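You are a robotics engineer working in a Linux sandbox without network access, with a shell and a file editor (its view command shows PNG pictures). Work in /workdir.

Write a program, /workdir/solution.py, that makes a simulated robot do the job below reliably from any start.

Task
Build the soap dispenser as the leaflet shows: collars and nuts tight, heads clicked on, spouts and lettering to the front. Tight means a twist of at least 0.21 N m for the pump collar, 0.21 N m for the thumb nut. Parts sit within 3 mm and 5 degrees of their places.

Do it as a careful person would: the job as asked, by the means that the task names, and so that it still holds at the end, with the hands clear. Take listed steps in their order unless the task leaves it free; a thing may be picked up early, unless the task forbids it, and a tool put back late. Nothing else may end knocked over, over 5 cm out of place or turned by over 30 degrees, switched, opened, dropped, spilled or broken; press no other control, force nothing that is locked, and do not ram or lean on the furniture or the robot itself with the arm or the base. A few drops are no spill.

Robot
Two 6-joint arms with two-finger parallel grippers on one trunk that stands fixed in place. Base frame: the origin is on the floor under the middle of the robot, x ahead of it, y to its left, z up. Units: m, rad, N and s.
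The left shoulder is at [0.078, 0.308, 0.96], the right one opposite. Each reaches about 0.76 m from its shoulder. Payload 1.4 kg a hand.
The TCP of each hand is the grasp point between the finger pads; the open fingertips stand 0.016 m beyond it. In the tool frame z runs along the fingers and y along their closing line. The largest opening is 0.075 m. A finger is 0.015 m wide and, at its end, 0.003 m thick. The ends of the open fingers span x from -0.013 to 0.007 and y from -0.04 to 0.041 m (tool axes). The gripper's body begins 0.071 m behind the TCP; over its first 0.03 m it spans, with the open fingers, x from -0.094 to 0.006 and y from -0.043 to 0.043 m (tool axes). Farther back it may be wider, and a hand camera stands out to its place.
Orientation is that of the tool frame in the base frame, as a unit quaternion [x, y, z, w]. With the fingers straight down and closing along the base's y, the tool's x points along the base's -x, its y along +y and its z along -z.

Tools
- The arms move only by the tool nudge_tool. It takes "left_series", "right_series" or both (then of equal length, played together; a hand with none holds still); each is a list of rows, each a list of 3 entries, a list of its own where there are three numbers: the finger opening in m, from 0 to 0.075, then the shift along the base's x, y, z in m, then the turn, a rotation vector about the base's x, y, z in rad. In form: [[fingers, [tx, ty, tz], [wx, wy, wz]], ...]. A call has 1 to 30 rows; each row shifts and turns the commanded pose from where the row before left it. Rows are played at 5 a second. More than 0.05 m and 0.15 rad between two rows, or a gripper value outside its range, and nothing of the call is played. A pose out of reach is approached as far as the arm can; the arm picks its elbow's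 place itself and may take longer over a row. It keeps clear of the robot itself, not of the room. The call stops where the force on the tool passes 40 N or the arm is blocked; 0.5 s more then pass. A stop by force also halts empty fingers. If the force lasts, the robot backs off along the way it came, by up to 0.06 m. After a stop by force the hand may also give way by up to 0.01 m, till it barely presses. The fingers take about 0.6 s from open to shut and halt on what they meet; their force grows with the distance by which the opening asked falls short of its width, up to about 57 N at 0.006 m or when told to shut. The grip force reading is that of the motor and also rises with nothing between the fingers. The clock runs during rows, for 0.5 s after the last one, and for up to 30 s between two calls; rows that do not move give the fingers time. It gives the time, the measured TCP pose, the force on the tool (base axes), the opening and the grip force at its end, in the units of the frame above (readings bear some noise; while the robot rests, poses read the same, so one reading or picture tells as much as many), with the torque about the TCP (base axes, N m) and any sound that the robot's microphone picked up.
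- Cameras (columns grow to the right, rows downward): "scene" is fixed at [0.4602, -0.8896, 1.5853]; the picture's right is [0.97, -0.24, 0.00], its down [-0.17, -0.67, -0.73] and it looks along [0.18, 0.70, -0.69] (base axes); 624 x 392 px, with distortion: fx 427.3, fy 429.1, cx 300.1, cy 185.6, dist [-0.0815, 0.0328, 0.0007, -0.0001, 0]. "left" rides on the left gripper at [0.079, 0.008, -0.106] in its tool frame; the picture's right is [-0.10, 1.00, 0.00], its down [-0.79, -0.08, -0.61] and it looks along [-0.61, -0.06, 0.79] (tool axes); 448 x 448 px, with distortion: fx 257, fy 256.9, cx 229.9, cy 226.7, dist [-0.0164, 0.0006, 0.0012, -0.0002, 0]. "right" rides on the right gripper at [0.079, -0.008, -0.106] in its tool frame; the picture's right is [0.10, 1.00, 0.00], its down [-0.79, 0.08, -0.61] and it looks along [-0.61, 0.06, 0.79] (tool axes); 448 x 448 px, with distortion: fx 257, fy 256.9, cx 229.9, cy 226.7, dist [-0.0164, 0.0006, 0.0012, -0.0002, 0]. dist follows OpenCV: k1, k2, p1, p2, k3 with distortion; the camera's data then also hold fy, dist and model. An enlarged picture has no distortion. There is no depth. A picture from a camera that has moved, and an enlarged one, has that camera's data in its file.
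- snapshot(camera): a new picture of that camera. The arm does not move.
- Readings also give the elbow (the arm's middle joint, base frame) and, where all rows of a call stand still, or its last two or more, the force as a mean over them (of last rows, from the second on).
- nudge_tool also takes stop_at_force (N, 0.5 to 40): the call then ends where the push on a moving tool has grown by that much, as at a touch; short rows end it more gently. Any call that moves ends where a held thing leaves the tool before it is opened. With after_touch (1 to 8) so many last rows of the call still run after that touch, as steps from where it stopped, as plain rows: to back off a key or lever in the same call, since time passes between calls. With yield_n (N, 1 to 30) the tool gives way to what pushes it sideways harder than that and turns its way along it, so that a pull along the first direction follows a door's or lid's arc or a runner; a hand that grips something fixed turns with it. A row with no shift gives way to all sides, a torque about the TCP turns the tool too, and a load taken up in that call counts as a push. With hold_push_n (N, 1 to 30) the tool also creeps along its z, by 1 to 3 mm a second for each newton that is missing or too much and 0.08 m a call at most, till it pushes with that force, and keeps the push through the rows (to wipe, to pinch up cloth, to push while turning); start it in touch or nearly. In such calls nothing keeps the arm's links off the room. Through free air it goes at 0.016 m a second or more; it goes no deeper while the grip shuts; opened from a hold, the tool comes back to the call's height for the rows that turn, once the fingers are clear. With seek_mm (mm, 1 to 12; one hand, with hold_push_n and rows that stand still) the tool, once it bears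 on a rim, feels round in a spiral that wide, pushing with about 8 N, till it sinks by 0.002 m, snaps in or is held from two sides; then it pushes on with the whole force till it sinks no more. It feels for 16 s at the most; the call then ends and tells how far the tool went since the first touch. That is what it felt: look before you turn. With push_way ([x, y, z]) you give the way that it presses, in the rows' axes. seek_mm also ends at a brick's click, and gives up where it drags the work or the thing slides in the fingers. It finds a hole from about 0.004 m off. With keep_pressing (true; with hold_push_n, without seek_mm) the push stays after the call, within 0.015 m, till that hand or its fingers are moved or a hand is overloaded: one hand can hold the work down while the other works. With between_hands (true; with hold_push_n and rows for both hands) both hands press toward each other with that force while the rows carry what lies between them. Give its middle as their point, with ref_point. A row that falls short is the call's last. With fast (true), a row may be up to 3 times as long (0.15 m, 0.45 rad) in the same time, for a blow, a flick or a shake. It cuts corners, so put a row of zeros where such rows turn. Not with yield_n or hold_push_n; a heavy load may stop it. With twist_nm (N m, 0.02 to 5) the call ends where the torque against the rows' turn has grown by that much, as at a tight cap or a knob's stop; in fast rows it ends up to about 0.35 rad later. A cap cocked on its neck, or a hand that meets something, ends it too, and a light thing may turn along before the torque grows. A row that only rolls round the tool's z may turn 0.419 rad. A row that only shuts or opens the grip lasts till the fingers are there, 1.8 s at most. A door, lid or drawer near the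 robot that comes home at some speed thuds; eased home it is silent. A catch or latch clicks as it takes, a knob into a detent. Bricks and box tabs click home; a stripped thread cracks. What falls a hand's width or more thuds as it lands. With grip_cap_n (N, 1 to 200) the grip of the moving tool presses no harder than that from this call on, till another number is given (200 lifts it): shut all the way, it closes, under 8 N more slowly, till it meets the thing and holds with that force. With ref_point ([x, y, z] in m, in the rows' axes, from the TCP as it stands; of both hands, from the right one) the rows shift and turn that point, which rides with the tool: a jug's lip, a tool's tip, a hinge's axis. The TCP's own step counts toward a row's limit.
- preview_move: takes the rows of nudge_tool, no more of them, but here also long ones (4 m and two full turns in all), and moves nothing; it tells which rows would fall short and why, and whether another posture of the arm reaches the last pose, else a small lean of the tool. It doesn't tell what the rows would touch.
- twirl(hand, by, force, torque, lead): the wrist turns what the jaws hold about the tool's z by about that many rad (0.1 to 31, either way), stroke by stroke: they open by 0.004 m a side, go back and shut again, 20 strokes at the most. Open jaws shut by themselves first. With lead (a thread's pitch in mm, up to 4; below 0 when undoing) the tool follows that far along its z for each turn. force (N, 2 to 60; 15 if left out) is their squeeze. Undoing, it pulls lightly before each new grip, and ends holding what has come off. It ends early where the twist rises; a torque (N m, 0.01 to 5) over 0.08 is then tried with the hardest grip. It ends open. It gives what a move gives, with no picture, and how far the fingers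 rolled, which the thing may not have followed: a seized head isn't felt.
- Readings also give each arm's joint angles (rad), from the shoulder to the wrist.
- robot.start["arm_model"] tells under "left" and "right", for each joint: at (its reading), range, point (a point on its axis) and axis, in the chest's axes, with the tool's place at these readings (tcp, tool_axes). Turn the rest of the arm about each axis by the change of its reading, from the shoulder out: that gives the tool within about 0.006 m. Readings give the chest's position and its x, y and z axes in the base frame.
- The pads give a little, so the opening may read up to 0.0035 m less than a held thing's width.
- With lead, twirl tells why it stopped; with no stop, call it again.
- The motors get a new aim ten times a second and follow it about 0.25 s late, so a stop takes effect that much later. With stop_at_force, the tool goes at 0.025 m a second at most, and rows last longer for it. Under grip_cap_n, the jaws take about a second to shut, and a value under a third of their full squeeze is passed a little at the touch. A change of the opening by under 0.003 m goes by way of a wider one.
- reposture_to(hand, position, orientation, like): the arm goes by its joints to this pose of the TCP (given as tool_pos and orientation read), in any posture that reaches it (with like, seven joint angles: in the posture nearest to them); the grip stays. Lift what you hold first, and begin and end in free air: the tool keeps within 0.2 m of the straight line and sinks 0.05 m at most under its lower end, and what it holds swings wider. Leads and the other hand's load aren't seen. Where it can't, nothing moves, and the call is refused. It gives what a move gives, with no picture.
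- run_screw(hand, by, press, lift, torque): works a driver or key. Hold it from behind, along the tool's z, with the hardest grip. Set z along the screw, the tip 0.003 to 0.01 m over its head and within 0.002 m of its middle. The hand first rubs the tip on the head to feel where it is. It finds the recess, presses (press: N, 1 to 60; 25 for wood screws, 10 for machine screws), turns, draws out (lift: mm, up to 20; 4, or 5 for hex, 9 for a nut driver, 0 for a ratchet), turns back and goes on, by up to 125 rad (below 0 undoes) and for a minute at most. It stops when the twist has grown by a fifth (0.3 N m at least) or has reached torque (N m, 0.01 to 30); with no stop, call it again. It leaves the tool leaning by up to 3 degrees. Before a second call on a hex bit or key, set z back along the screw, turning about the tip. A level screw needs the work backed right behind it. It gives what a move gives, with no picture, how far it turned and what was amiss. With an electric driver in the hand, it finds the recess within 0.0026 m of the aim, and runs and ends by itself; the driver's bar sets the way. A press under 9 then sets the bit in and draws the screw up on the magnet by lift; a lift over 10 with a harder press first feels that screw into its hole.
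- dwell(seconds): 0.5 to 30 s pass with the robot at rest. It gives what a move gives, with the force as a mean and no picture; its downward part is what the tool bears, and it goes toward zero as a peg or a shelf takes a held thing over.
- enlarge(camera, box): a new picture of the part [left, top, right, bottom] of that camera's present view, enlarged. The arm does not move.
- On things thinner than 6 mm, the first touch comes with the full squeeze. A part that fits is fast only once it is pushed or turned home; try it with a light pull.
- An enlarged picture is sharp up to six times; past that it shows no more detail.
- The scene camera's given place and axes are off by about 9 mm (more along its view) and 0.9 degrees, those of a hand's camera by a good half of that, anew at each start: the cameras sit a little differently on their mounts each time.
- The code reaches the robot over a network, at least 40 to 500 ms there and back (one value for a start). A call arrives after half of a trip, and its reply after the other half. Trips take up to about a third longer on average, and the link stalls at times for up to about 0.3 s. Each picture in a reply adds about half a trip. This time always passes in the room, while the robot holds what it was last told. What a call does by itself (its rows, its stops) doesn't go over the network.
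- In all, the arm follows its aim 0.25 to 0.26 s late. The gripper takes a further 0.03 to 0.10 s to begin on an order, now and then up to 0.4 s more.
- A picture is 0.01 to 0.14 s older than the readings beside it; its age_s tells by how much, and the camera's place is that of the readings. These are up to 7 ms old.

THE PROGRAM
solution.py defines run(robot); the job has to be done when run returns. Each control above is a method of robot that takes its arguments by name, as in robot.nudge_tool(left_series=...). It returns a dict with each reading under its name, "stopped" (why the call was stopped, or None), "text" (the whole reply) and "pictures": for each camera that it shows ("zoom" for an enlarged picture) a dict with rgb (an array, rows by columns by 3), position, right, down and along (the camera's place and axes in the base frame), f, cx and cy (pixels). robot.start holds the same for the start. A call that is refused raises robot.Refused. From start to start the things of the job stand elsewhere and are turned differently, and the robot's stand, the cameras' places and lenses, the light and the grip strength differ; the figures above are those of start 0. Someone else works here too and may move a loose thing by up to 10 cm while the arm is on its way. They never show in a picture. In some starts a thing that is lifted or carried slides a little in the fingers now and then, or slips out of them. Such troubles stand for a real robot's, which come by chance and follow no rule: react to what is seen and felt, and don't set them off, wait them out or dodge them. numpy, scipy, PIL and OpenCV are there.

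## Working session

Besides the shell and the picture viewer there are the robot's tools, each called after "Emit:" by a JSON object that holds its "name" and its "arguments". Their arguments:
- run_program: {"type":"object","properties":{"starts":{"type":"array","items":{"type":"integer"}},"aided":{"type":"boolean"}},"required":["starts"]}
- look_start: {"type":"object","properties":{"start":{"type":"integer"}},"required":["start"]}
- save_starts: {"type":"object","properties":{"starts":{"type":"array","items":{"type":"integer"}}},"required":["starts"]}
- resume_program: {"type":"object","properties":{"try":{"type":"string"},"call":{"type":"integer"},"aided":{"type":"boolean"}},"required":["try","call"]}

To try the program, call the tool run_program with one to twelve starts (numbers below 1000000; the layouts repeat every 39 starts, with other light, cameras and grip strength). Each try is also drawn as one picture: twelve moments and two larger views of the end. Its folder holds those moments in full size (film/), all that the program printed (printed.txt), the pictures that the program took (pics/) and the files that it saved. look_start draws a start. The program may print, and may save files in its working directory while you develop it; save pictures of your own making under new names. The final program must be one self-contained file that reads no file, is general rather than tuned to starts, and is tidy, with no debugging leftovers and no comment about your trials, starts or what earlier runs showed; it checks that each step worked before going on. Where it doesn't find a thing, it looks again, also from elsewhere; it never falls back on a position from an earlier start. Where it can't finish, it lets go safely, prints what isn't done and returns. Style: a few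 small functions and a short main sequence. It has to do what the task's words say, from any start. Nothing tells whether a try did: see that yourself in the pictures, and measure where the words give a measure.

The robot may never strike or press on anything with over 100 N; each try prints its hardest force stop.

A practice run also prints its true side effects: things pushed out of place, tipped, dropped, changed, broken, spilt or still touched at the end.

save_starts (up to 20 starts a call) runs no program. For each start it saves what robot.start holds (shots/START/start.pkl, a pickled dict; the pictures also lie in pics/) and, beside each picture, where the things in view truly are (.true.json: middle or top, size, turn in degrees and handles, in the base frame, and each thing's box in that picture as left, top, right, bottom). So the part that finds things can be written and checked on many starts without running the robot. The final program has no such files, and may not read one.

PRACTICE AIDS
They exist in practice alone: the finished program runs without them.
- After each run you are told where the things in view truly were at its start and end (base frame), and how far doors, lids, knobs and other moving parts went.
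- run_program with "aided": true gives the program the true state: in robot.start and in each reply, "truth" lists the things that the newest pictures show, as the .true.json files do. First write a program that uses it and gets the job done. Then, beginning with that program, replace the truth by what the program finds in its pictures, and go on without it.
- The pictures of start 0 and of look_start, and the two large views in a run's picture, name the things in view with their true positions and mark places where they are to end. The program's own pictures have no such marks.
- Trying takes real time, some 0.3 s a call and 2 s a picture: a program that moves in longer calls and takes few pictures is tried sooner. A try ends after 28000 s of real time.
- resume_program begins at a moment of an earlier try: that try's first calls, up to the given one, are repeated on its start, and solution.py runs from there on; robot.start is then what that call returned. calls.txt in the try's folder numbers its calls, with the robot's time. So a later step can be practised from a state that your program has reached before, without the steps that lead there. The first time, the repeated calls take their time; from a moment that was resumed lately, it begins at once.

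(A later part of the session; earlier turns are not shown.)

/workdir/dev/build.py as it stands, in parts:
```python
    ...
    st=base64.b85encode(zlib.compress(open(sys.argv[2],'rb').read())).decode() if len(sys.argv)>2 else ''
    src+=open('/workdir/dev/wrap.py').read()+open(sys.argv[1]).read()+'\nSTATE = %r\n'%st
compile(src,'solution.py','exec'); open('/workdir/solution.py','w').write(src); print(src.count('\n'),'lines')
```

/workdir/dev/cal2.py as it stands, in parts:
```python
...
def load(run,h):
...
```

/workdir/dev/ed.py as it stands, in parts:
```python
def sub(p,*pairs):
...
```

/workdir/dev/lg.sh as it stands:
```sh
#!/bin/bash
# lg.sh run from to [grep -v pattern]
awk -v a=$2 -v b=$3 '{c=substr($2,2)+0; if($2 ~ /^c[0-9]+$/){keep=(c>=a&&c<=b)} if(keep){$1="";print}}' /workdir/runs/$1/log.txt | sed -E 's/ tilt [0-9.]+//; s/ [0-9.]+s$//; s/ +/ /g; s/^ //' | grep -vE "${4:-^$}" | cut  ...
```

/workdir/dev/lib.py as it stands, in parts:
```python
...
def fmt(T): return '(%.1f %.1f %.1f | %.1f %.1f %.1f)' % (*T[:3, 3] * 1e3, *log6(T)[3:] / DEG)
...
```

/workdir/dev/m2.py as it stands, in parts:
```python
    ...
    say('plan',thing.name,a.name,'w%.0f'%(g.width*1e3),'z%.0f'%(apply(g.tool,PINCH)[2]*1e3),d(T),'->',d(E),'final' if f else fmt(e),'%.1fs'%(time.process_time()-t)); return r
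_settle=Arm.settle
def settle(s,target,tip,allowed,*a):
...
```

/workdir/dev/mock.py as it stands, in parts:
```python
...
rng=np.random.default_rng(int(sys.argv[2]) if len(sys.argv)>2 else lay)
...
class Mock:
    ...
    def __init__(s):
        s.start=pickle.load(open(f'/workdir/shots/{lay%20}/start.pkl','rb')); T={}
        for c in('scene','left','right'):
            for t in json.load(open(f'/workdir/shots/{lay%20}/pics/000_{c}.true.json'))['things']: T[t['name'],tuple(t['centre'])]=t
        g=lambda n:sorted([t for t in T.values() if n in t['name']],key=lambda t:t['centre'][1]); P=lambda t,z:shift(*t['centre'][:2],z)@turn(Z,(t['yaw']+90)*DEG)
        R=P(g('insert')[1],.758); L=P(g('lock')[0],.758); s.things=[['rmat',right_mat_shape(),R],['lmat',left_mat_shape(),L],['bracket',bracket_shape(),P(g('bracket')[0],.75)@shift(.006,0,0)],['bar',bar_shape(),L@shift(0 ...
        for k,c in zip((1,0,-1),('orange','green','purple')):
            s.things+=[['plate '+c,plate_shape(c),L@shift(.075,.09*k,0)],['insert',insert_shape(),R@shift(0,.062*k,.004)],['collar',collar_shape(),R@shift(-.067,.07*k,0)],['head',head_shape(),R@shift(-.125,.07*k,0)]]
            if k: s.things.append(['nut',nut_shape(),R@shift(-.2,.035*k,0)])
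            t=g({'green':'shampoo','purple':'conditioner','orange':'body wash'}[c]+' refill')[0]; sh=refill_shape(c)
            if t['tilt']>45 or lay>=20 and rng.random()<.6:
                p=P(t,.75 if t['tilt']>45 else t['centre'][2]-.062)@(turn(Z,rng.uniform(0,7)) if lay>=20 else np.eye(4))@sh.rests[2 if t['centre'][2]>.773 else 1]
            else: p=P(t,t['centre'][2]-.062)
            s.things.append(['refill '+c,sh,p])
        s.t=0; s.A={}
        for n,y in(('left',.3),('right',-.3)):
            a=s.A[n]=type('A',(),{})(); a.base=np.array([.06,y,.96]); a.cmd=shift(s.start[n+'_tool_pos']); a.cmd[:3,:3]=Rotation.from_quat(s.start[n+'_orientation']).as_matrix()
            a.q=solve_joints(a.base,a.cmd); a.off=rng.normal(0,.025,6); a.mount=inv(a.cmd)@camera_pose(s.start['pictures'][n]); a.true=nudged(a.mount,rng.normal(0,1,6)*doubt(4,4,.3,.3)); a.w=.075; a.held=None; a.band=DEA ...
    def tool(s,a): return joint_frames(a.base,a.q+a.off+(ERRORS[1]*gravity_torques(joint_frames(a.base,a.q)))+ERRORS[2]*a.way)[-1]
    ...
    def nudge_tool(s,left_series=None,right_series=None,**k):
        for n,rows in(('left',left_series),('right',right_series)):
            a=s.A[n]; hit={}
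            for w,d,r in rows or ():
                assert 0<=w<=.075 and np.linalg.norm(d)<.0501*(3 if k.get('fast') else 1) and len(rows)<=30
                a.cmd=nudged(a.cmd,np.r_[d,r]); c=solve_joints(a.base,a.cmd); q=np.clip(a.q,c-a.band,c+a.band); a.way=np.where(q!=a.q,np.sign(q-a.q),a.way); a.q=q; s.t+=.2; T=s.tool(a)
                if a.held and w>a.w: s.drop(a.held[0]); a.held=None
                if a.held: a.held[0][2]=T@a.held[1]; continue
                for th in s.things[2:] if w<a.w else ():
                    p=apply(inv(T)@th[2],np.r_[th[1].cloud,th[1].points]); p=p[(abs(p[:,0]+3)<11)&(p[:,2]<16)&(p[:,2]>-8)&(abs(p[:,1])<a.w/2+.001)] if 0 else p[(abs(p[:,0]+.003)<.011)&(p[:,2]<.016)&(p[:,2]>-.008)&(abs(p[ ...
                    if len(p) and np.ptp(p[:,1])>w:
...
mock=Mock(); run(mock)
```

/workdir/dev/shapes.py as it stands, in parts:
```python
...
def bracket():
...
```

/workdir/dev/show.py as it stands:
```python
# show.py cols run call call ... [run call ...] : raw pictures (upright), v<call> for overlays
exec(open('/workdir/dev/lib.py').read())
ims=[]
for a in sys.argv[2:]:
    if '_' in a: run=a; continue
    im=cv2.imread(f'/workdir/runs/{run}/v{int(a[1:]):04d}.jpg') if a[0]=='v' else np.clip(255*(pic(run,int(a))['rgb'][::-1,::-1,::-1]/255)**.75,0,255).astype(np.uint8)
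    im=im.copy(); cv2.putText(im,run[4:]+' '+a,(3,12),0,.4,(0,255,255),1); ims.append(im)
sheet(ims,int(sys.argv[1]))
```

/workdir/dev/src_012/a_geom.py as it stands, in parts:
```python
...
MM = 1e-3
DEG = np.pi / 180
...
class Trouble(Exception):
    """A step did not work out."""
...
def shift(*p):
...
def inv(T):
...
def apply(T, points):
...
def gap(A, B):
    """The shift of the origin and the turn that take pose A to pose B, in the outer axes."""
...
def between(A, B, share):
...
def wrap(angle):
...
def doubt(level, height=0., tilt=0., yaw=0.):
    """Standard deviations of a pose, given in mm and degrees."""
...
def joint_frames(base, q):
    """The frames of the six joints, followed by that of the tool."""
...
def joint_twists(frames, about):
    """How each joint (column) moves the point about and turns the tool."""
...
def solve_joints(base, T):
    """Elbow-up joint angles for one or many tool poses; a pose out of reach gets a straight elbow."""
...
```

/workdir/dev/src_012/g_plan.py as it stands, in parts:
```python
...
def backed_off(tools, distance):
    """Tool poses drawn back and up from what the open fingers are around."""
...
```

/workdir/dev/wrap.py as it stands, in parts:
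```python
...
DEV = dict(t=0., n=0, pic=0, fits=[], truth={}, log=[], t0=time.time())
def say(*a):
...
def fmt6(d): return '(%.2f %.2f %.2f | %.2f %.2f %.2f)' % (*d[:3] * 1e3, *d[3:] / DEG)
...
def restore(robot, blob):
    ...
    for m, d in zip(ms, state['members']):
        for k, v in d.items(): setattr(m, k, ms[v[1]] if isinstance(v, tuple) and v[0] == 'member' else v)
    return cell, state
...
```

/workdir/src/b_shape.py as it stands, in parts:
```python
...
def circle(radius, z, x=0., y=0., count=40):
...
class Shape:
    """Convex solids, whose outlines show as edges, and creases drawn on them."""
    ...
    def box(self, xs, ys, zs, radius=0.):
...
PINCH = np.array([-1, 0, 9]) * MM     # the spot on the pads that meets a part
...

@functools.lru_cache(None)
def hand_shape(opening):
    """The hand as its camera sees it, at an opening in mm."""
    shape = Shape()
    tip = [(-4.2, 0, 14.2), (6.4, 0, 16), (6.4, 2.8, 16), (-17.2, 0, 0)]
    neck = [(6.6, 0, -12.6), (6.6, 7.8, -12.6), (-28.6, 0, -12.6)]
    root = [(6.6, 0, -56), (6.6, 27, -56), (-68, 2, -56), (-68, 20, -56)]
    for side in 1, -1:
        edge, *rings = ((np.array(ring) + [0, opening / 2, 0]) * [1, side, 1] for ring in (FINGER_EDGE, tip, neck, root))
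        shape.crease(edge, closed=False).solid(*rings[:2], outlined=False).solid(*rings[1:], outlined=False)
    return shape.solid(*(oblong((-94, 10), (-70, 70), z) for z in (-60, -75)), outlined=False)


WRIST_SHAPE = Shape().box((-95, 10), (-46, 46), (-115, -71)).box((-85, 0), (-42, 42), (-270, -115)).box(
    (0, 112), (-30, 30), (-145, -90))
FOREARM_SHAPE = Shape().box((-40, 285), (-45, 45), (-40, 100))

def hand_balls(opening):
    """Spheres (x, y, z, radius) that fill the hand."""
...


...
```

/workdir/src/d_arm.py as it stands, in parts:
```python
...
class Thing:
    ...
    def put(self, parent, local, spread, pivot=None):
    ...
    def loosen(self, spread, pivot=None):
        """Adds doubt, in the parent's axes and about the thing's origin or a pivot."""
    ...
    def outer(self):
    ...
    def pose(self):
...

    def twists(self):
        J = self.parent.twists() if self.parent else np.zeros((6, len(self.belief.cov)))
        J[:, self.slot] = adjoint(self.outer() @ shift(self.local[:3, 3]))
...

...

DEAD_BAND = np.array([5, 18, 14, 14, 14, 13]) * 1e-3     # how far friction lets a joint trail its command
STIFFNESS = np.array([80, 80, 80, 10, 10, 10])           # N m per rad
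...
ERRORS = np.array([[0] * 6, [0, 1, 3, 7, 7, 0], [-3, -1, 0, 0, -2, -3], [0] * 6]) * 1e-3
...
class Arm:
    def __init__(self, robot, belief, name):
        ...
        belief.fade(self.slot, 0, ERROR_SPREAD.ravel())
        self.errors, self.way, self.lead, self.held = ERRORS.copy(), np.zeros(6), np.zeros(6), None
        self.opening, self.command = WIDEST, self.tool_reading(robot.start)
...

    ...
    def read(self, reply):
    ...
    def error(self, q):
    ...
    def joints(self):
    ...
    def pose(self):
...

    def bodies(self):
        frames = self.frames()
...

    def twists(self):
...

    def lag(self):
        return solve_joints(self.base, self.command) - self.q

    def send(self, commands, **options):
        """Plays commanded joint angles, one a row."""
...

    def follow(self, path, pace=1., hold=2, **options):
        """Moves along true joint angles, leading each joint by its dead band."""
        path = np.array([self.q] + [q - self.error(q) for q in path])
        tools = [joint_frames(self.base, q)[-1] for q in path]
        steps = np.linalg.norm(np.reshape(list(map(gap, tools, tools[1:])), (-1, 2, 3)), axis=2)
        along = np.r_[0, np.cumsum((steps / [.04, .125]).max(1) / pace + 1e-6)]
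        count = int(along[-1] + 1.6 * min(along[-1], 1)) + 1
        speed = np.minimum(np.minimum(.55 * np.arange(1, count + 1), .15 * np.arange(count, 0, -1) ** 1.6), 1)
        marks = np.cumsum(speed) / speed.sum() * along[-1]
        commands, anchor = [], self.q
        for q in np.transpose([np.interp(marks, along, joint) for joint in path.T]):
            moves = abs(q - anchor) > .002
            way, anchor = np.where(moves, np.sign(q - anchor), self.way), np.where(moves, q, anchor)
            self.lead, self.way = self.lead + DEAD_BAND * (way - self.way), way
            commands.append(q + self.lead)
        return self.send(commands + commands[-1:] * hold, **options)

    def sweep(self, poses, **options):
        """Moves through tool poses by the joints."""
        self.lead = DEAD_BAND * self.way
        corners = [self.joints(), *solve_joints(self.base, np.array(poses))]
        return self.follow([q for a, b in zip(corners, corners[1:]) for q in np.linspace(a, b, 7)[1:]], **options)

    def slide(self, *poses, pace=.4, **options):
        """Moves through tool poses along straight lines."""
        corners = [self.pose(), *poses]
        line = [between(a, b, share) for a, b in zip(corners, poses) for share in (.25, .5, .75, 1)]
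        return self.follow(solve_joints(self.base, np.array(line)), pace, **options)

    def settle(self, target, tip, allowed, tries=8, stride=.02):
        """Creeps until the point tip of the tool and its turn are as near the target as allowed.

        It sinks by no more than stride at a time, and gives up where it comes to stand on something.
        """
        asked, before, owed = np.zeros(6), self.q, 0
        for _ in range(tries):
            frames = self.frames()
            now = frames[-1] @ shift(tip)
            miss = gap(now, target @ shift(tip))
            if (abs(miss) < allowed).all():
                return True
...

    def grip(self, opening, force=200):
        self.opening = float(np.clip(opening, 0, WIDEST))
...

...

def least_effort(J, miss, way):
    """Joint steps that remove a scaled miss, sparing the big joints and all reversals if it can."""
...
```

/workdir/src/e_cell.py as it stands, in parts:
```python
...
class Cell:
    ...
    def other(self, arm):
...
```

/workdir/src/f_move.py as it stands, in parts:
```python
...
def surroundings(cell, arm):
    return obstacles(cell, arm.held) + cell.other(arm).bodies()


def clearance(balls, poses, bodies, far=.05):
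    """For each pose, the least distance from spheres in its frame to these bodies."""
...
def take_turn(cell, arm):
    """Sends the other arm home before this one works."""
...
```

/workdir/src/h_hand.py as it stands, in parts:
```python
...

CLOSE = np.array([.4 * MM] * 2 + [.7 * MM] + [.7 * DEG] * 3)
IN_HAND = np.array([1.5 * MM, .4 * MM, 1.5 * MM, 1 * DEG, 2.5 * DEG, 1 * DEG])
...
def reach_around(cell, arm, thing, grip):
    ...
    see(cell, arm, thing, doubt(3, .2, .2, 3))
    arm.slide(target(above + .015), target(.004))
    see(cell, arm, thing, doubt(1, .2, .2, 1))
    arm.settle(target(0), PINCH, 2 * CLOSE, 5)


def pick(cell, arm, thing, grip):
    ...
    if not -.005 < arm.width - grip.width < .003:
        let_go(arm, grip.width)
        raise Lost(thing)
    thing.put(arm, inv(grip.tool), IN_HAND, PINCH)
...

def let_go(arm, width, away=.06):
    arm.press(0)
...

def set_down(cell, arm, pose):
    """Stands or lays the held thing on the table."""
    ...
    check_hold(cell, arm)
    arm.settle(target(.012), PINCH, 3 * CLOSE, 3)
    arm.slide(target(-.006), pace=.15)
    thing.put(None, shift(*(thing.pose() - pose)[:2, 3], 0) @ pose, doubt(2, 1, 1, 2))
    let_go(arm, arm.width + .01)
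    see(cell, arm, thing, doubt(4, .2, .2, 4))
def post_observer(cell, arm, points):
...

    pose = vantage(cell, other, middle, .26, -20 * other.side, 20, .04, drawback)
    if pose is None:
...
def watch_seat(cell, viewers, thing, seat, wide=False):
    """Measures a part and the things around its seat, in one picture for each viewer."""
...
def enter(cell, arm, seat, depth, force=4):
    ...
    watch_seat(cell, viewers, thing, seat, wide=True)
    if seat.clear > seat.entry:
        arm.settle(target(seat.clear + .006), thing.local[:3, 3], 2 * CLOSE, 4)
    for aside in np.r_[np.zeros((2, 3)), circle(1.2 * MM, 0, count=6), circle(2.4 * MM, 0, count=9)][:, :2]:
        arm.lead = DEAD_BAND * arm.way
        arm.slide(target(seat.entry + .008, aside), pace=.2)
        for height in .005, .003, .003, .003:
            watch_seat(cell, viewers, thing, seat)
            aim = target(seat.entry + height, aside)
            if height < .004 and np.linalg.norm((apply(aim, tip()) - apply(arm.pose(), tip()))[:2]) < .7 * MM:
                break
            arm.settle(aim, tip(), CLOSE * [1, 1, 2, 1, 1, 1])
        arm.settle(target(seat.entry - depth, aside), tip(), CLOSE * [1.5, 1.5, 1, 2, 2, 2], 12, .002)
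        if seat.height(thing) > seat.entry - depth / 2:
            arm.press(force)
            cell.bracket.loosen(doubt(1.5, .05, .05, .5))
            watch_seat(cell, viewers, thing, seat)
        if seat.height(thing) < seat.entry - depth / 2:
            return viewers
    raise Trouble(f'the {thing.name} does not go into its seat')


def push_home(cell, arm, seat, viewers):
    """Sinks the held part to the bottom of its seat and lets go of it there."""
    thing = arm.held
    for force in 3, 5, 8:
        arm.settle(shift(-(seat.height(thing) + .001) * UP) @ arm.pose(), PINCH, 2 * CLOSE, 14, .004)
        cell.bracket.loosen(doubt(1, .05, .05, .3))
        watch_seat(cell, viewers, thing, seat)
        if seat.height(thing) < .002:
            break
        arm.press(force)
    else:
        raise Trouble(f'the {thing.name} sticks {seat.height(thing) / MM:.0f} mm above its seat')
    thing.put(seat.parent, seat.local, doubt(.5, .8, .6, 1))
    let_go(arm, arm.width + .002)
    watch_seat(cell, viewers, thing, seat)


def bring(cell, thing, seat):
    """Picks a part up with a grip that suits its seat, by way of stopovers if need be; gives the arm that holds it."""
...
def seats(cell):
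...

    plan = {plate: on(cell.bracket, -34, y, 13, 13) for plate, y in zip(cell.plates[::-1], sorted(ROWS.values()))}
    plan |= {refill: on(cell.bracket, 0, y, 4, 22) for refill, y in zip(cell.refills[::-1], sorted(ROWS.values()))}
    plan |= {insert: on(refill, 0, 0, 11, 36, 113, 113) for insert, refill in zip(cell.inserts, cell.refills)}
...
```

View /workdir/dev/v.png

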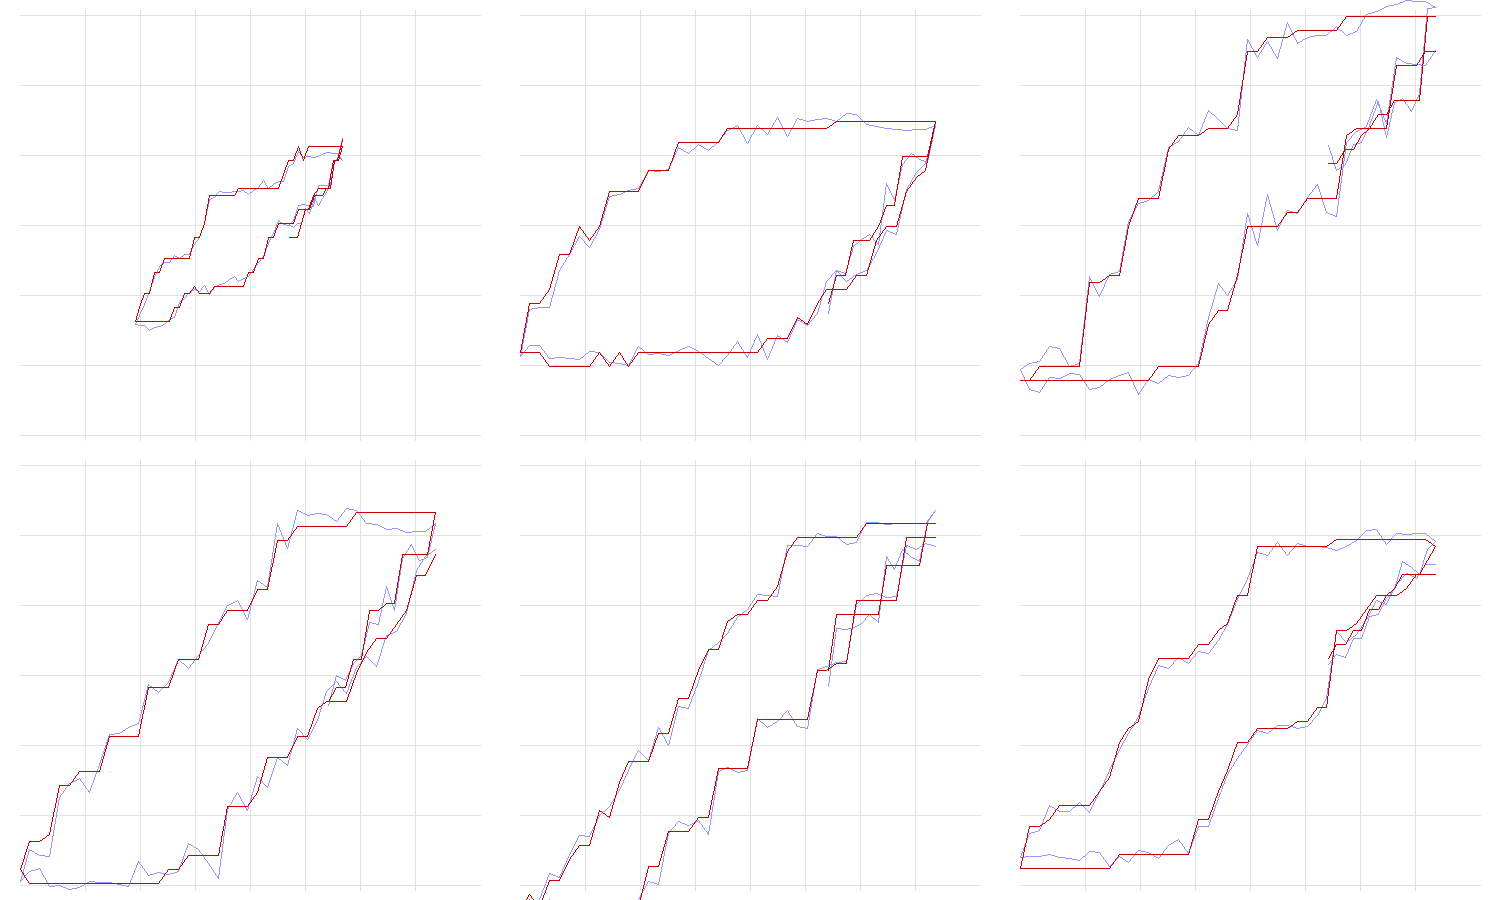

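```bash
cd /workdir
python3 - <<'E'
exec(open('/workdir/dev/lib.py').read().replace("'abc'","'abcdefgh'"))
for run,n in (('013_start10',212),('013_start2',570)):
    M=pickle.load(open(f'runs/{run}/moves.pkl','rb')); cp=pickle.load(open(f'runs/{run}/cp_{n:04d}.pkl','rb'))
    q=[m['q'] for m in cp['members'] if 'side' in m]; F=[joint_frames(np.array([.06,y,.96]),a) for y,a in zip((.3,-.3),q)]
    B=lambda f:[(FOREARM_SHAPE,f[2]),(WRIST_SHAPE,f[-1]),(hand_shape(60),f[-1])]
    for a,b in (0,1),(1,0): print(run,[round(clearance(hand_balls(.06),F[a][-1][None],[x],.3)[0],3) for x in B(F[b])],fmt(F[a][-1]),'wrist',F[a][3][:3,3],F[a][4][:3,3],'cam',apply(F[a][-1],[.079,0,-.106]))
    M=[m for m in M if m['held'] and 'refill' in m['held']]
    if M: print('refill lag',np.array([np.median([m['lag'][j]-m['way'][j]*DEAD_BAND[j] for m in M]) for j in range(6)])*1e3)
E
bash dev/lg.sh 013_start2 498 570 'fit' 150 | tail -42; python3 dev/show.py 4 013_start2 v535 v538 v540 v543 v545 v547 v548 v561 2>&1 | tail -1
```

```text
013_start10 [np.float64(0.127), np.float64(0.074), np.float64(0.053)] (368.9 -74.3 807.7 | 21.5 152.3 -7.4) wrist [ 0.32 -0.04  1.04] [ 0.34 -0.06  0.98] cam [ 0.26 -0.04  0.87]
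013_start10 [np.float64(0.059), np.float64(0.058), np.float64(0.044)] (384.7 -204.6 942.7 | -122.3 106.5 25.2) wrist [ 0.38 -0.23  1.19] [ 0.39 -0.23  1.11] cam [ 0.4  -0.32  1.01]
013_start2 [np.float64(0.144), np.float64(0.061), np.float64(0.026)] (415.7 -14.4 867.8 | 5.5 115.6 -5.3) wrist [0.25 0.05 1.02] [0.29 0.   0.98] cam [ 0.29 -0.    0.84]
013_start2 [np.float64(0.09), np.float64(0.047), np.float64(0.049)] (329.0 -136.2 927.6 | -70.3 132.1 19.4) wrist [ 0.27 -0.19  1.16] [ 0.3  -0.18  1.09] cam [ 0.26 -0.24  0.97]
refill lag [ 2.   -1.7  -5.95 -2.71 -2.2  -0.94]
c535 plan green refill left w48 z88 yaw 20 pitch -19 slack 0.37 -> yaw -5 pitch 71 slack 0.74 final
c535 pick left green refill
c540 settle True 1 (1.29 -0.03 -6.83 | -0.18 0.44 -0.11) -> (0.52 0.09 -0.48 | -0.17 0.43 0.02)
c541 grip 0.0 -> 47.3 51N
c543 enter left
c545 post_observer left
c548 SEAT green refill True (4.8 -1.9 40.1 | -0.0 -4.9 -0.9) sd [0.5 0.3 0.2]
c551 SEAT green refill True (-2.7 2.1 27.8 | 0.6 0.1 -0.8) sd [0.3 0.2 0.2]
c557 settle True 6 (2.56 -2.31 -0.81 | -0.62 -0.01 0.82) -> (0.01 -0.31 1.37 | 0.05 -0.17 -0.16)
c559 SEAT green refill True (1.8 0.9 26.1 | -0.1 -0.0 0.0) sd [0.3 0.2 0.2]
c561 settle True 2 (-1.86 -0.80 -1.10 | 0.13 0.02 -0.02) -> (0.28 -0.37 -0.28 | 0.06 -0.18 -0.07)
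c563 SEAT green refill True (0.6 -0.2 25.8 | -0.2 0.1 -0.1) sd [0.3 0.2 0.1]
c569 press 0.5 moved (-1.18 0.50 -2.07 | 0.09 0.17 -0.09) F [ 0.7 -0.7 2.2]
c569 settle False 6 (-0.74 0.18 -8.84 | 0.16 -0.11 0.15) -> (1.37 -1.71 -3.45 | 0.24 -0.63 -0.43)
c570 > left hand out of reach, approached as far as the arm can: row 1 (row 1: the arm would meet the other arm; short by 0.009 m and 0.035 rad)
c570 TROUBLE in enter the left arm was stopped: out of reach
c570 Traceback (most recent call last):
"solution.py", line 1662, in run
state)

"solution.py", line 1698, in dev_main
checkpoint(cell,thing.name)

"solution.py", line 1652, in g
return f(*a, **k)

"solution.py", line 1526, in enter


"solution.py", line 1682, in press
_press(s,f); say(' press',f,'moved',fmt6(gap(a,s.pose())),'F',np.array(DEV['last'][s.name+'_force']))

"solution.py", line 924, in press
+ np.linspace(self.lag(), lead, 3)[[1, 2, 2]])

"solution.py", line 1633, in send
= _send(s, *a, **k); DEV.setdefault('moves', []).append(dict(n=DEV['n'], arm=s.name, q=s.q, lag=s.lag(), lead=s.lead, way=s.way, width=s.width, squeez
"solution.py", line 861, in send
Trouble(f'the {self.name} arm was stopped: {reply["stopped"] or "out of reach"}')
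the left arm was stopped: out of reach

c570 CHECKPOINT end
AttributeError: 'NoneType' object has no attribute 'copy'
```

```bash
cd /workdir; python3 - <<'E'
exec(open('dev/ed.py').read())
sub('d_arm.py',
"np.array([5, 18, 14, 14, 14, 13]) * 1e-3","np.array([7, 20, 14, 15, 12, 12]) * 1e-3",
"self.errors, self.way, self.lead, self.held = ERRORS.copy(), np.zeros(6), np.zeros(6), None","self.errors, self.way, self.sag, self.held = ERRORS.copy(), np.zeros(6), np.zeros(6), None",
("    def lag(self):","    def send"),"",
("    def follow(","    def grip("),'''    def follow(self, path, pace=1., hold=2, **options):
        """Moves along true joint angles, leading each joint by its dead band; tells which way each went last."""
        path = np.array([self.q] + [q - self.error(q) for q in path])
        tools = [joint_frames(self.base, q)[-1] for q in path]
        steps = np.linalg.norm(np.reshape(list(map(gap, tools, tools[1:])), (-1, 2, 3)), axis=2)
        along = np.r_[0, np.cumsum((steps / [.04, .125]).max(1) / pace + 1e-6)]
        count = int(along[-1] + 1.6 * min(along[-1], 1)) + 1
        speed = np.minimum(np.minimum(.55 * np.arange(1, count + 1), .15 * np.arange(count, 0, -1) ** 1.6), 1)
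        marks = np.cumsum(speed) / speed.sum() * along[-1]
        commands, anchor, way = [], self.q, np.zeros(6)
        for q in np.transpose([np.interp(marks, along, joint) for joint in path.T]):
            moves = abs(q - anchor) > .003
            way, anchor = np.where(moves, np.sign(q - anchor), way), np.where(moves, q, anchor)
            commands.append(q + self.sag + DEAD_BAND * way - self.errors[2] * (way - self.way) * abs(way))
        self.way = np.where(way, way, self.way)
        self.send(commands + commands[-1:] * hold, **options)
        return way

    def sweep(self, poses, **options):
        """Moves through tool poses in free air, by the joints."""
        corners = [self.joints(), *solve_joints(self.base, np.array(poses))]
        way = self.follow([q for a, b in zip(corners, corners[1:]) for q in np.linspace(a, b, 7)[1:]], **options)
        lag = solve_joints(self.base, self.command) - self.q - DEAD_BAND * way
        self.sag = np.clip(self.sag + .4 * (lag - self.sag) * abs(way), -DEAD_BAND, DEAD_BAND)

    def slide(self, *poses, pace=.4, **options):
        """Moves through tool poses along straight lines."""
        corners = [self.pose(), *poses]
        line = [between(a, b, share) for a, b in zip(corners, poses) for share in (.25, .5, .75, 1)]
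        self.follow(solve_joints(self.base, np.array(line)), pace, **options)

    def miss(self, target, tip, above):
        """How far the tool's point tip is off a target and how the joints change that.

        With a height above the target, the miss is that of the spot where sinking would bring it down.
        """
        frames = self.frames()
        now = frames[-1] @ shift(tip)
        miss, J = gap(now, target @ shift(tip)), joint_twists(frames, now[:3, 3])
        shear = np.eye(6) - np.outer(J[:, 1] / J[Z, 1] * [1, 1, 0, 1, 1, 1] * bool(above), np.eye(6)[Z])
        return shear @ miss + above * np.eye(6)[Z], shear @ J

    def trim(self, target, tip, allowed, above=0, tries=6):
        """Taps the sticky joints until the miss is as small as allowed; tells whether it already was."""
        urge, asked, before = np.zeros(6), np.zeros(6), self.q
        for count in range(tries):
            miss, J = self.miss(target, tip, above)
            if (abs(miss) < allowed).all():
                return count == 0
            step = least_effort(J / allowed[:, None], miss / allowed)
            stuck = (step * asked > 0) & ((self.q - before) * np.sign(asked) < .4 * abs(asked))
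            urge = np.where(stuck, np.minimum(urge + .35, 1), 0)
            tap = np.sign(step) * DEAD_BAND * (1.25 + urge) + np.clip(1.4 * step, -.02, .02)
            asked, before = step, self.q
            self.send(self.q + self.sag + step + np.outer([1, 0, 0], tap * (step != 0)))
            self.way = np.clip(self.way + (self.q - before) * (step != 0) / .0025, -1, 1)
        return False

    def bearing(self, force):
        """How far the commanded joint angles must lead for the hand to bear straight down with a force."""
        frames = self.frames()
        return self.sag - force * joint_twists(frames, apply(frames[-1], PINCH))[Z] / STIFFNESS

    def sink(self, depth, force):
        """Lowers the hand by its shoulder alone; tells whether it got so deep without pressing harder than force."""
        height, push = lambda: apply(self.pose(), PINCH)[Z], -2
        floor, self.way[1] = height() - depth, 1
        while height() > floor and push <= force:
            before, lead = height(), self.bearing(max(push, 0))
            lead[1] += DEAD_BAND[1] + .014 + .004 * min(push, 0)
            self.send([self.q + lead] * 2)
            push = push + max(1, push / 3) if before - height() < .7 * MM else min(push, max(push - 1, -2))
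        return height() <= floor

    def relax(self):
        self.send([self.q + self.sag] * 2)

''',
("def least_effort",None),'''def least_effort(J, miss):
    """Joint steps that remove a scaled miss, sparing the big joints and leaving alone all that it can."""
    ease = np.array([1.5, 1.5, 1, 6, 6, 6]) * 1e-3 * max(1, abs(miss).max() / 2)
    solve = lambda free: ease * free * np.linalg.solve(
        (J * ease * free).T @ (J * ease * free) + .1 * np.eye(6), (J * ease * free).T @ miss)
    free = np.ones(6)
    for joint in 2, 0, 1, 5, 3, 4:
        trial = free * (np.arange(6) != joint)
        if abs(miss - J @ solve(trial)).max() < .7:
            free = trial
    return solve(free)
''')
sub('b_shape.py',("WRIST_SHAPE =","def hand_balls"),'''@functools.lru_cache(None)
def limb_shapes(margin):
    """Boxes around the forearm and around the hand's body, grown by a margin in mm."""
    def boxes(*spans):
        shape = Shape()
        for span in spans:
            shape.box(*(np.array(span) + [-margin, margin]))
        return shape
    return (boxes([(-40, 285), (-45, 45), (-40, 100)]),
            boxes([(-95, 10), (-46, 46), (-115, margin / 2 - 71)], [(-85, 0), (-42, 42), (-270, -115)],
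                  [(0, 112), (-30, 30), (-145, -90)]))


''')
sub('d_arm.py',("    def bodies(","    def twists(self):\n        J = np.zeros"),'''    def bodies(self, margin=0):
        frames, shapes = self.frames(), (*limb_shapes(margin), hand_shape(round(self.width / MM)))
        return list(zip(shapes, frames[[2, 6, 6]]))

''')
sub('f_move.py',"cell.other(arm).bodies()","cell.other(arm).bodies(45)")
sub('h_hand.py',
"CLOSE = np.array([.4 * MM] * 2 + [.7 * MM] + [.7 * DEG] * 3)","CLOSE = np.array([.5 * MM, .5 * MM, 1.5 * MM, 1.2 * DEG, 1.2 * DEG, .8 * DEG])",
"arm.settle(target(0), PINCH, 2 * CLOSE, 5)","arm.trim(target(0), PINCH, CLOSE * [2, 2, 1, 2, 2, 2])",
"arm.slide(target(above + .015), target(.004))","arm.slide(target(above + .015), target(.002))",
"        let_go(arm, grip.width)\n","        let_go(cell, arm, grip.width)\n",
("def let_go(","def set_down"),'''def let_go(cell, arm, width, away=.06):
    arm.relax()
    arm.grip(width + .012)
    arm.held = None
    take_turn(cell, arm)
    arm.slide(backed_off(arm.pose(), away))


''',
'''    arm.settle(target(.012), PINCH, 3 * CLOSE, 3)
    arm.slide(target(-.006), pace=.15)
''','''    arm.slide(target(.004), pace=.15)
    arm.sink(.02, 2)
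''',
"let_go(arm, arm.width + .01)","let_go(cell, arm, arm.width + .01)",
".26, -20 * other.side",".29, -20 * other.side",
("    if seat.clear > seat.entry:","def bring("),'''    if seat.clear > seat.entry:
        arm.trim(target(seat.clear + .008), thing.local[:3, 3], 3 * CLOSE)
    for aside in np.r_[np.zeros((2, 3)), circle(1.2 * MM, 0, count=6), circle(2.4 * MM, 0, count=9)][:, :2]:
        arm.slide(target(seat.entry + .006, aside), pace=.2)
        for count in range(6):
            watch_seat(cell, viewers[-1:] if count % 3 else viewers, thing, seat)
            if arm.trim(target(seat.entry, aside), tip(), CLOSE * (1 + count / 5), .004):
                break
        if arm.sink(seat.height(thing) - seat.entry + depth, force):
            return viewers
        cell.bracket.loosen(doubt(1.5, .05, .05, .5))
        watch_seat(cell, viewers, thing, seat)
        if seat.height(thing) < seat.entry - depth / 2:
            return viewers
    raise Trouble(f'the {thing.name} does not go into its seat')


def push_home(cell, arm, seat, viewers):
    """Sinks the held part to the bottom of its seat and lets go of it there."""
    thing = arm.held
    for force in 2, 5, 8:
        arm.slide(seat.pose() @ inv(thing.local), pace=.12)
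        arm.sink(seat.height(thing) + .004, force)
        cell.bracket.loosen(doubt(1, .05, .05, .3))
        thing.loosen(IN_HAND * [.5, .1, .5, .1, .5, .1], PINCH)
        watch_seat(cell, viewers, thing, seat)
        if seat.height(thing) < .002:
            break
    else:
        raise Trouble(f'the {thing.name} sticks {seat.height(thing) / MM:.0f} mm above its seat')
    thing.put(seat.parent, seat.local, doubt(.5, .8, .6, 1))
    let_go(cell, arm, arm.width + .002)
    watch_seat(cell, [arm], thing, seat)


''',
"-34, y, 13, 13)","-34, y, 15, 11)","0, y, 4, 22)","0, y, 5, 21)")
sub('/workdir/dev/wrap.py',"lag=s.lag(), lead=s.lead,","lag=solve_joints(s.base, s.command) - s.q, sag=s.sag,")
sub('/workdir/dev/m2.py',("_settle=","_grip="),'''_trim=Arm.trim
def trim(s,target,tip,allowed,above=0,**k):
    n=DEV['n']; m0=s.miss(target,tip,above)[0]; ok=_trim(s,target,tip,allowed,above,**k); say('  trim',DEV['n']-n,fmt6(m0),'' if ok else '-> '+fmt6(s.miss(target,tip,above)[0])); return ok
Arm.trim=trim
_sink=Arm.sink
def sink(s,d,f):
    n=DEV['n']; a=s.pose()@shift(PINCH); ok=_sink(s,d,f); say('  sink %.1f'%(d*1e3),f,ok,DEV['n']-n,'moved',fmt6(gap(a,s.pose()@shift(PINCH))),'F',np.array(DEV['last'][s.name+'_force'])); return ok
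Arm.sink=sink
''')
sub('/workdir/dev/mock.py',"a.band=DEAD_BAND*rng.uniform(.85,1.15,6)","a.band=DEAD_BAND*rng.uniform(.85,1.15,6); a.soft=True",
"q=np.clip(a.q,c-a.band,c+a.band);","q=np.clip(a.q,c-a.band,c+a.band); q=a.q+(q-a.q)*(.42 if len(rows)==3 else 1);")
E
python3 dev/build.py dev/m2.py runs/013_start7/cp_0083.pkl; sed -i 's/        for k, v in d.items(): setattr/        for k, v in d.items(): setattr/' dev/wrap.py; grep -n "pitch 60\|range(-180, 180, 12)" src/b_shape.py
```

```text
1717 lines
190:        shape.held((0, 0, z), 48, (0, 180), range(-180, 180, 12), cost)
191:        shape.held((0, 0, z), 42, (90, 270), range(-180, 180, 12), cost)
```

Emit:
{"name": "resume_program", "arguments": {"try": "013_start7", "call": 83, "aided": true}}

```text
start 7: the program ran to its end; ended at 863 s after 502 calls; force stops 0; side effects: sd collar2 is still touched; picture: runs/015_start7/film.png
truly, at the start (base frame, m): dispenser bracket middle [0.422, 0.017, 0.818], turned -96.0 degrees; shampoo plate middle [0.528, 0.325, 0.773], turned -90.0 degrees; shampoo refill middle [0.671, 0.514, 0.812], turned -140.0 degrees; pump insert middle [0.645, -0.223, 0.831], turned -90.0 degrees; conditioner plate middle [0.528, 0.235, 0.773], turned -90.0 degrees; conditioner refill middle [0.75, 0.229, 0.812], turned -111.0 degrees; pump insert middle [0.645, -0.285, 0.831], turned -90.0 degrees; body wash plate middle [0.528, 0.415, 0.773], turned -90.0 degrees; body wash refill middle [0.764, 0.37, 0.812], turned -4.0 degrees; pump insert middle [0.645, -0.347, 0.831], turned -90.0 degrees; lock bar middle [0.453, 0.325, 0.77], turned -90.0 degrees; pump collar middle [0.578, -0.215, 0.766], turned -90.0 degrees; pump head middle [0.507, -0.215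, 0.768], turned -90.0 degrees; pump collar middle [0.578, -0.285, 0.766], turned -90.0 degrees; pump head middle [0.507, -0.285, 0.768], turned -90.0 degrees; pump collar middle [0.578, -0.355, 0.766], turned -90.0 degrees
truly, at the end (base frame, m): dispenser bracket middle [0.422, 0.017, 0.818], turned -96.0 degrees; shampoo plate middle [0.402, 0.088, 0.78], turned -96.0 degrees; shampoo refill middle [0.436, 0.085, 0.817], turned 84.0 degrees; pump insert middle [0.429, 0.016, 0.836], turned -67.0 degrees; conditioner plate middle [0.394, 0.019, 0.78], turned -96.0 degrees; conditioner refill middle [0.429, 0.017, 0.817], turned -96.0 degrees; pump insert middle [0.435, 0.084, 0.837], turned -54.0 degrees; body wash plate middle [0.387, -0.047, 0.78], turned -96.0 degrees; body wash refill middle [0.421, -0.051, 0.817], turned -96.0 degrees; pump insert middle [0.421, -0.051, 0.836], turned -51.0 degrees; lock bar middle [0.453, 0.325, 0.77], turned -90.0 degrees; pump collar middle [0.578, -0.212, 0.766], turned -90.0 degrees; pump head middle [0.507, -0.212, 0.768], turned -89.0 degrees; pump collar middle [0.579, -0.281, 0.766], turned -90.0 degrees; pump head middle [0.508, -0.282, 0.768], turned -90.0 degrees; pump collar middle [0.435, 0.085, 0.885], turned -50.0 degrees
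t 863 calls 585 real 983
```

```bash
cd /workdir; grep -E 'CHECKPOINT|TROUBLE|plan|   >|BAD|sink' runs/015_start7/log.txt | sed -E 's/ moved \(0.00.*//; s/ +/ /g; s/ [0-9.]+s$//' | cut -c1-130
```

```text
 0.0 c83 plan orange plate left w44 z24 yaw -1 pitch 22 slack 1.05 -> yaw -7 pitch 22 slack 0.89 final
 204.5 c101 fit r orange plate BAD sc 0.42 tint 0.00 n 36 sur 1.5
 219.6 c115 sink 9.6 4 True 7 moved (-1.83 2.20 -11.85 | 0.69 0.62 -0.00) F [-2.6 2.1 2.5]
 226.0 c121 sink 4.3 2 False 5 moved (1.42 1.53 -0.65 | -0.03 0.11 0.11) F [-2.2 1.7 7.7]
 226.0 c122 fit r orange plate BAD none
 235.6 c128 CHECKPOINT orange plate
 235.6 c128 plan purple plate left w44 z24 yaw -0 pitch 16 slack 0.86 -> yaw -7 pitch 15 slack 0.87 final
 284.6 c162 sink 9.2 4 True 9 moved (-2.09 2.26 -13.13 | 0.81 0.90 0.12) F [-3.4 2.4 1.2]
 292.0 c169 sink 4.3 2 False 6 moved (-0.47 -0.18 -0.56 | -0.10 0.02 0.12) F [-3.6 2.8 7.3]
 292.0 c170 fit r purple plate BAD none
 301.5 c176 CHECKPOINT purple plate
 301.5 c176 plan green plate left w44 z24 yaw -1 pitch 22 slack 1.10 -> yaw -7 pitch 22 slack 1.09 final
 327.2 c188 fit r green plate BAD sc 0.45 tint 1.00 n 24 sur 0.4
 347.6 c206 sink 7.4 4 True 4 moved (-1.73 0.78 -7.65 | 0.31 0.65 0.09) F [-1.8 2.2 2. ]
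 354.0 c212 sink 3.9 2 False 5 moved (-0.20 0.71 -1.09 | 0.11 0.23 0.14) F [-5.3 3.5 6.7]
 354.0 c213 fit r green plate BAD none
 364.6 c219 CHECKPOINT green plate
 364.6 c219 plan orange refill left w42 z88 yaw -5 pitch 60 slack 0.29 -> yaw -97 pitch 60 slack 0.59 final
 399.4 c238 fit l bracket BAD sc 0.31 tint 0.33 n 14 sur 0.5
 421.4 c258 sink 6.4 4 True 3 moved (-0.98 -0.30 -8.41 | 0.46 0.73 -0.02) F [-3. 0.5 2. ]
 429.1 c265 sink 4.3 2 False 6
 437.6 c272 CHECKPOINT orange refill
 437.6 c272 plan purple refill left w48 z88 yaw -22 pitch 60 slack 0.48 -> yaw -7 pitch 60 slack 0.82 final
 470.6 c290 fit l purple plate BAD sc 0.15 tint 1.00 n 79 sur 0.8
 498.3 c313 sink 8.0 4 True 3 moved (-0.63 0.05 -8.56 | 0.44 0.37 -0.14) F [-1.8 1.5 2. ]
 505.1 c319 sink 3.8 2 False 5 moved (1.43 1.51 -0.90 | 0.10 0.09 0.07) F [-5.4 4. 7.6]
 515.4 c326 fit l purple plate BAD none
 515.4 c326 CHECKPOINT purple refill
 515.4 c326 plan green refill left w42 z88 yaw 39 pitch 48 slack 0.47 -> yaw -97 pitch 48 slack 0.67 final
 548.2 c344 fit l purple refill BAD none
 551.8 c347 fit l purple refill BAD none
 555.4 c349 fit l purple refill BAD none
 562.6 c355 fit l purple refill BAD none
 569.8 c361 sink 8.3 4 True 6 moved (-0.62 0.00 -8.41 | 0.25 0.92 0.13) F [-1.4 -0.1 2.2]
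 578.5 c369 sink 6.8 2 False 7 moved (0.15 1.79 -2.83 | 0.12 0.23 0.34) F [-5. 1.2 6.1]
 578.5 c371 fit l purple refill BAD none
 588.2 c376 CHECKPOINT green refill
 588.2 c376 plan insert 1 right w13 z125 yaw -1 pitch 45 slack 1.01 -> yaw 38 pitch 46 slack 1.20 final
 615.5 c390 fit r green refill BAD none
 641.2 c412 sink 8.6 4 True 5 moved (-0.79 -0.72 -9.25 | -0.69 0.69 0.04) F [-2.2 -3.3 -0.4]
 653.4 c423 sink 9.1 2 False 10 moved (-0.95 0.17 -5.59 | -0.39 0.46 0.29) F [-5.2 -5.7 4.8]
 661.8 c430 CHECKPOINT insert 1
 661.8 c430 plan insert 2 right w13 z125 yaw 14 pitch 45 slack 0.97 -> yaw 38 pitch 45 slack 1.03 final
 687.2 c446 fit r purple refill BAD none
 715.4 c472 sink 9.2 4 True 10 moved (-0.42 -1.13 -11.27 | -0.66 1.12 0.01) F [-1.5 -0.8 1.2]
 724.8 c480 sink 5.9 2 False 7 moved (0.31 0.81 -2.24 | -0.07 0.08 0.11) F [-2.4 -0.6 5.9]
 733.1 c487 CHECKPOINT insert 2
 733.1 c487 plan insert 3 right w13 z125 yaw -1 pitch 45 slack 0.99 -> yaw 37 pitch 45 slack 0.83 final
 757.3 c501 fit l insert 3 BAD sc 0.15 tint 0.97 n 78 sur 0.7
 757.3 c502 fit r orange refill BAD none
 782.2 c522 sink 9.2 4 True 4 moved (-0.75 -0.87 -9.37 | -0.60 1.07 -0.02) F [-1.1 -1.6 1.1]
 789.9 c528 sink 5.0 2 False 5 moved (0.45 2.02 -0.90 | 0.07 -0.03 0.17) F [-4.8 -2.7 7. ]
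 798.5 c535 CHECKPOINT insert 3
 798.5 c535 plan collar 1 right w31 z11 yaw -0 pitch 30 slack 1.16 -> yaw 38 pitch 30 slack 0.84 final
 811.4 c544 CHECKPOINT collar held
 820.8 c548 fit l collar 1 BAD none
 828.7 c554 fit l insert 1 BAD none
 853.3 c576 fit l insert 1 BAD none
 863.0 c585 sink 3.8 4 True 8 moved (-0.95 1.62 -6.43 | 0.04 0.38 0.13) F [-1.8 -3.8 5.4]
 863.0 c585 CHECKPOINT collar on
 863.0 c585 CHECKPOINT end
```

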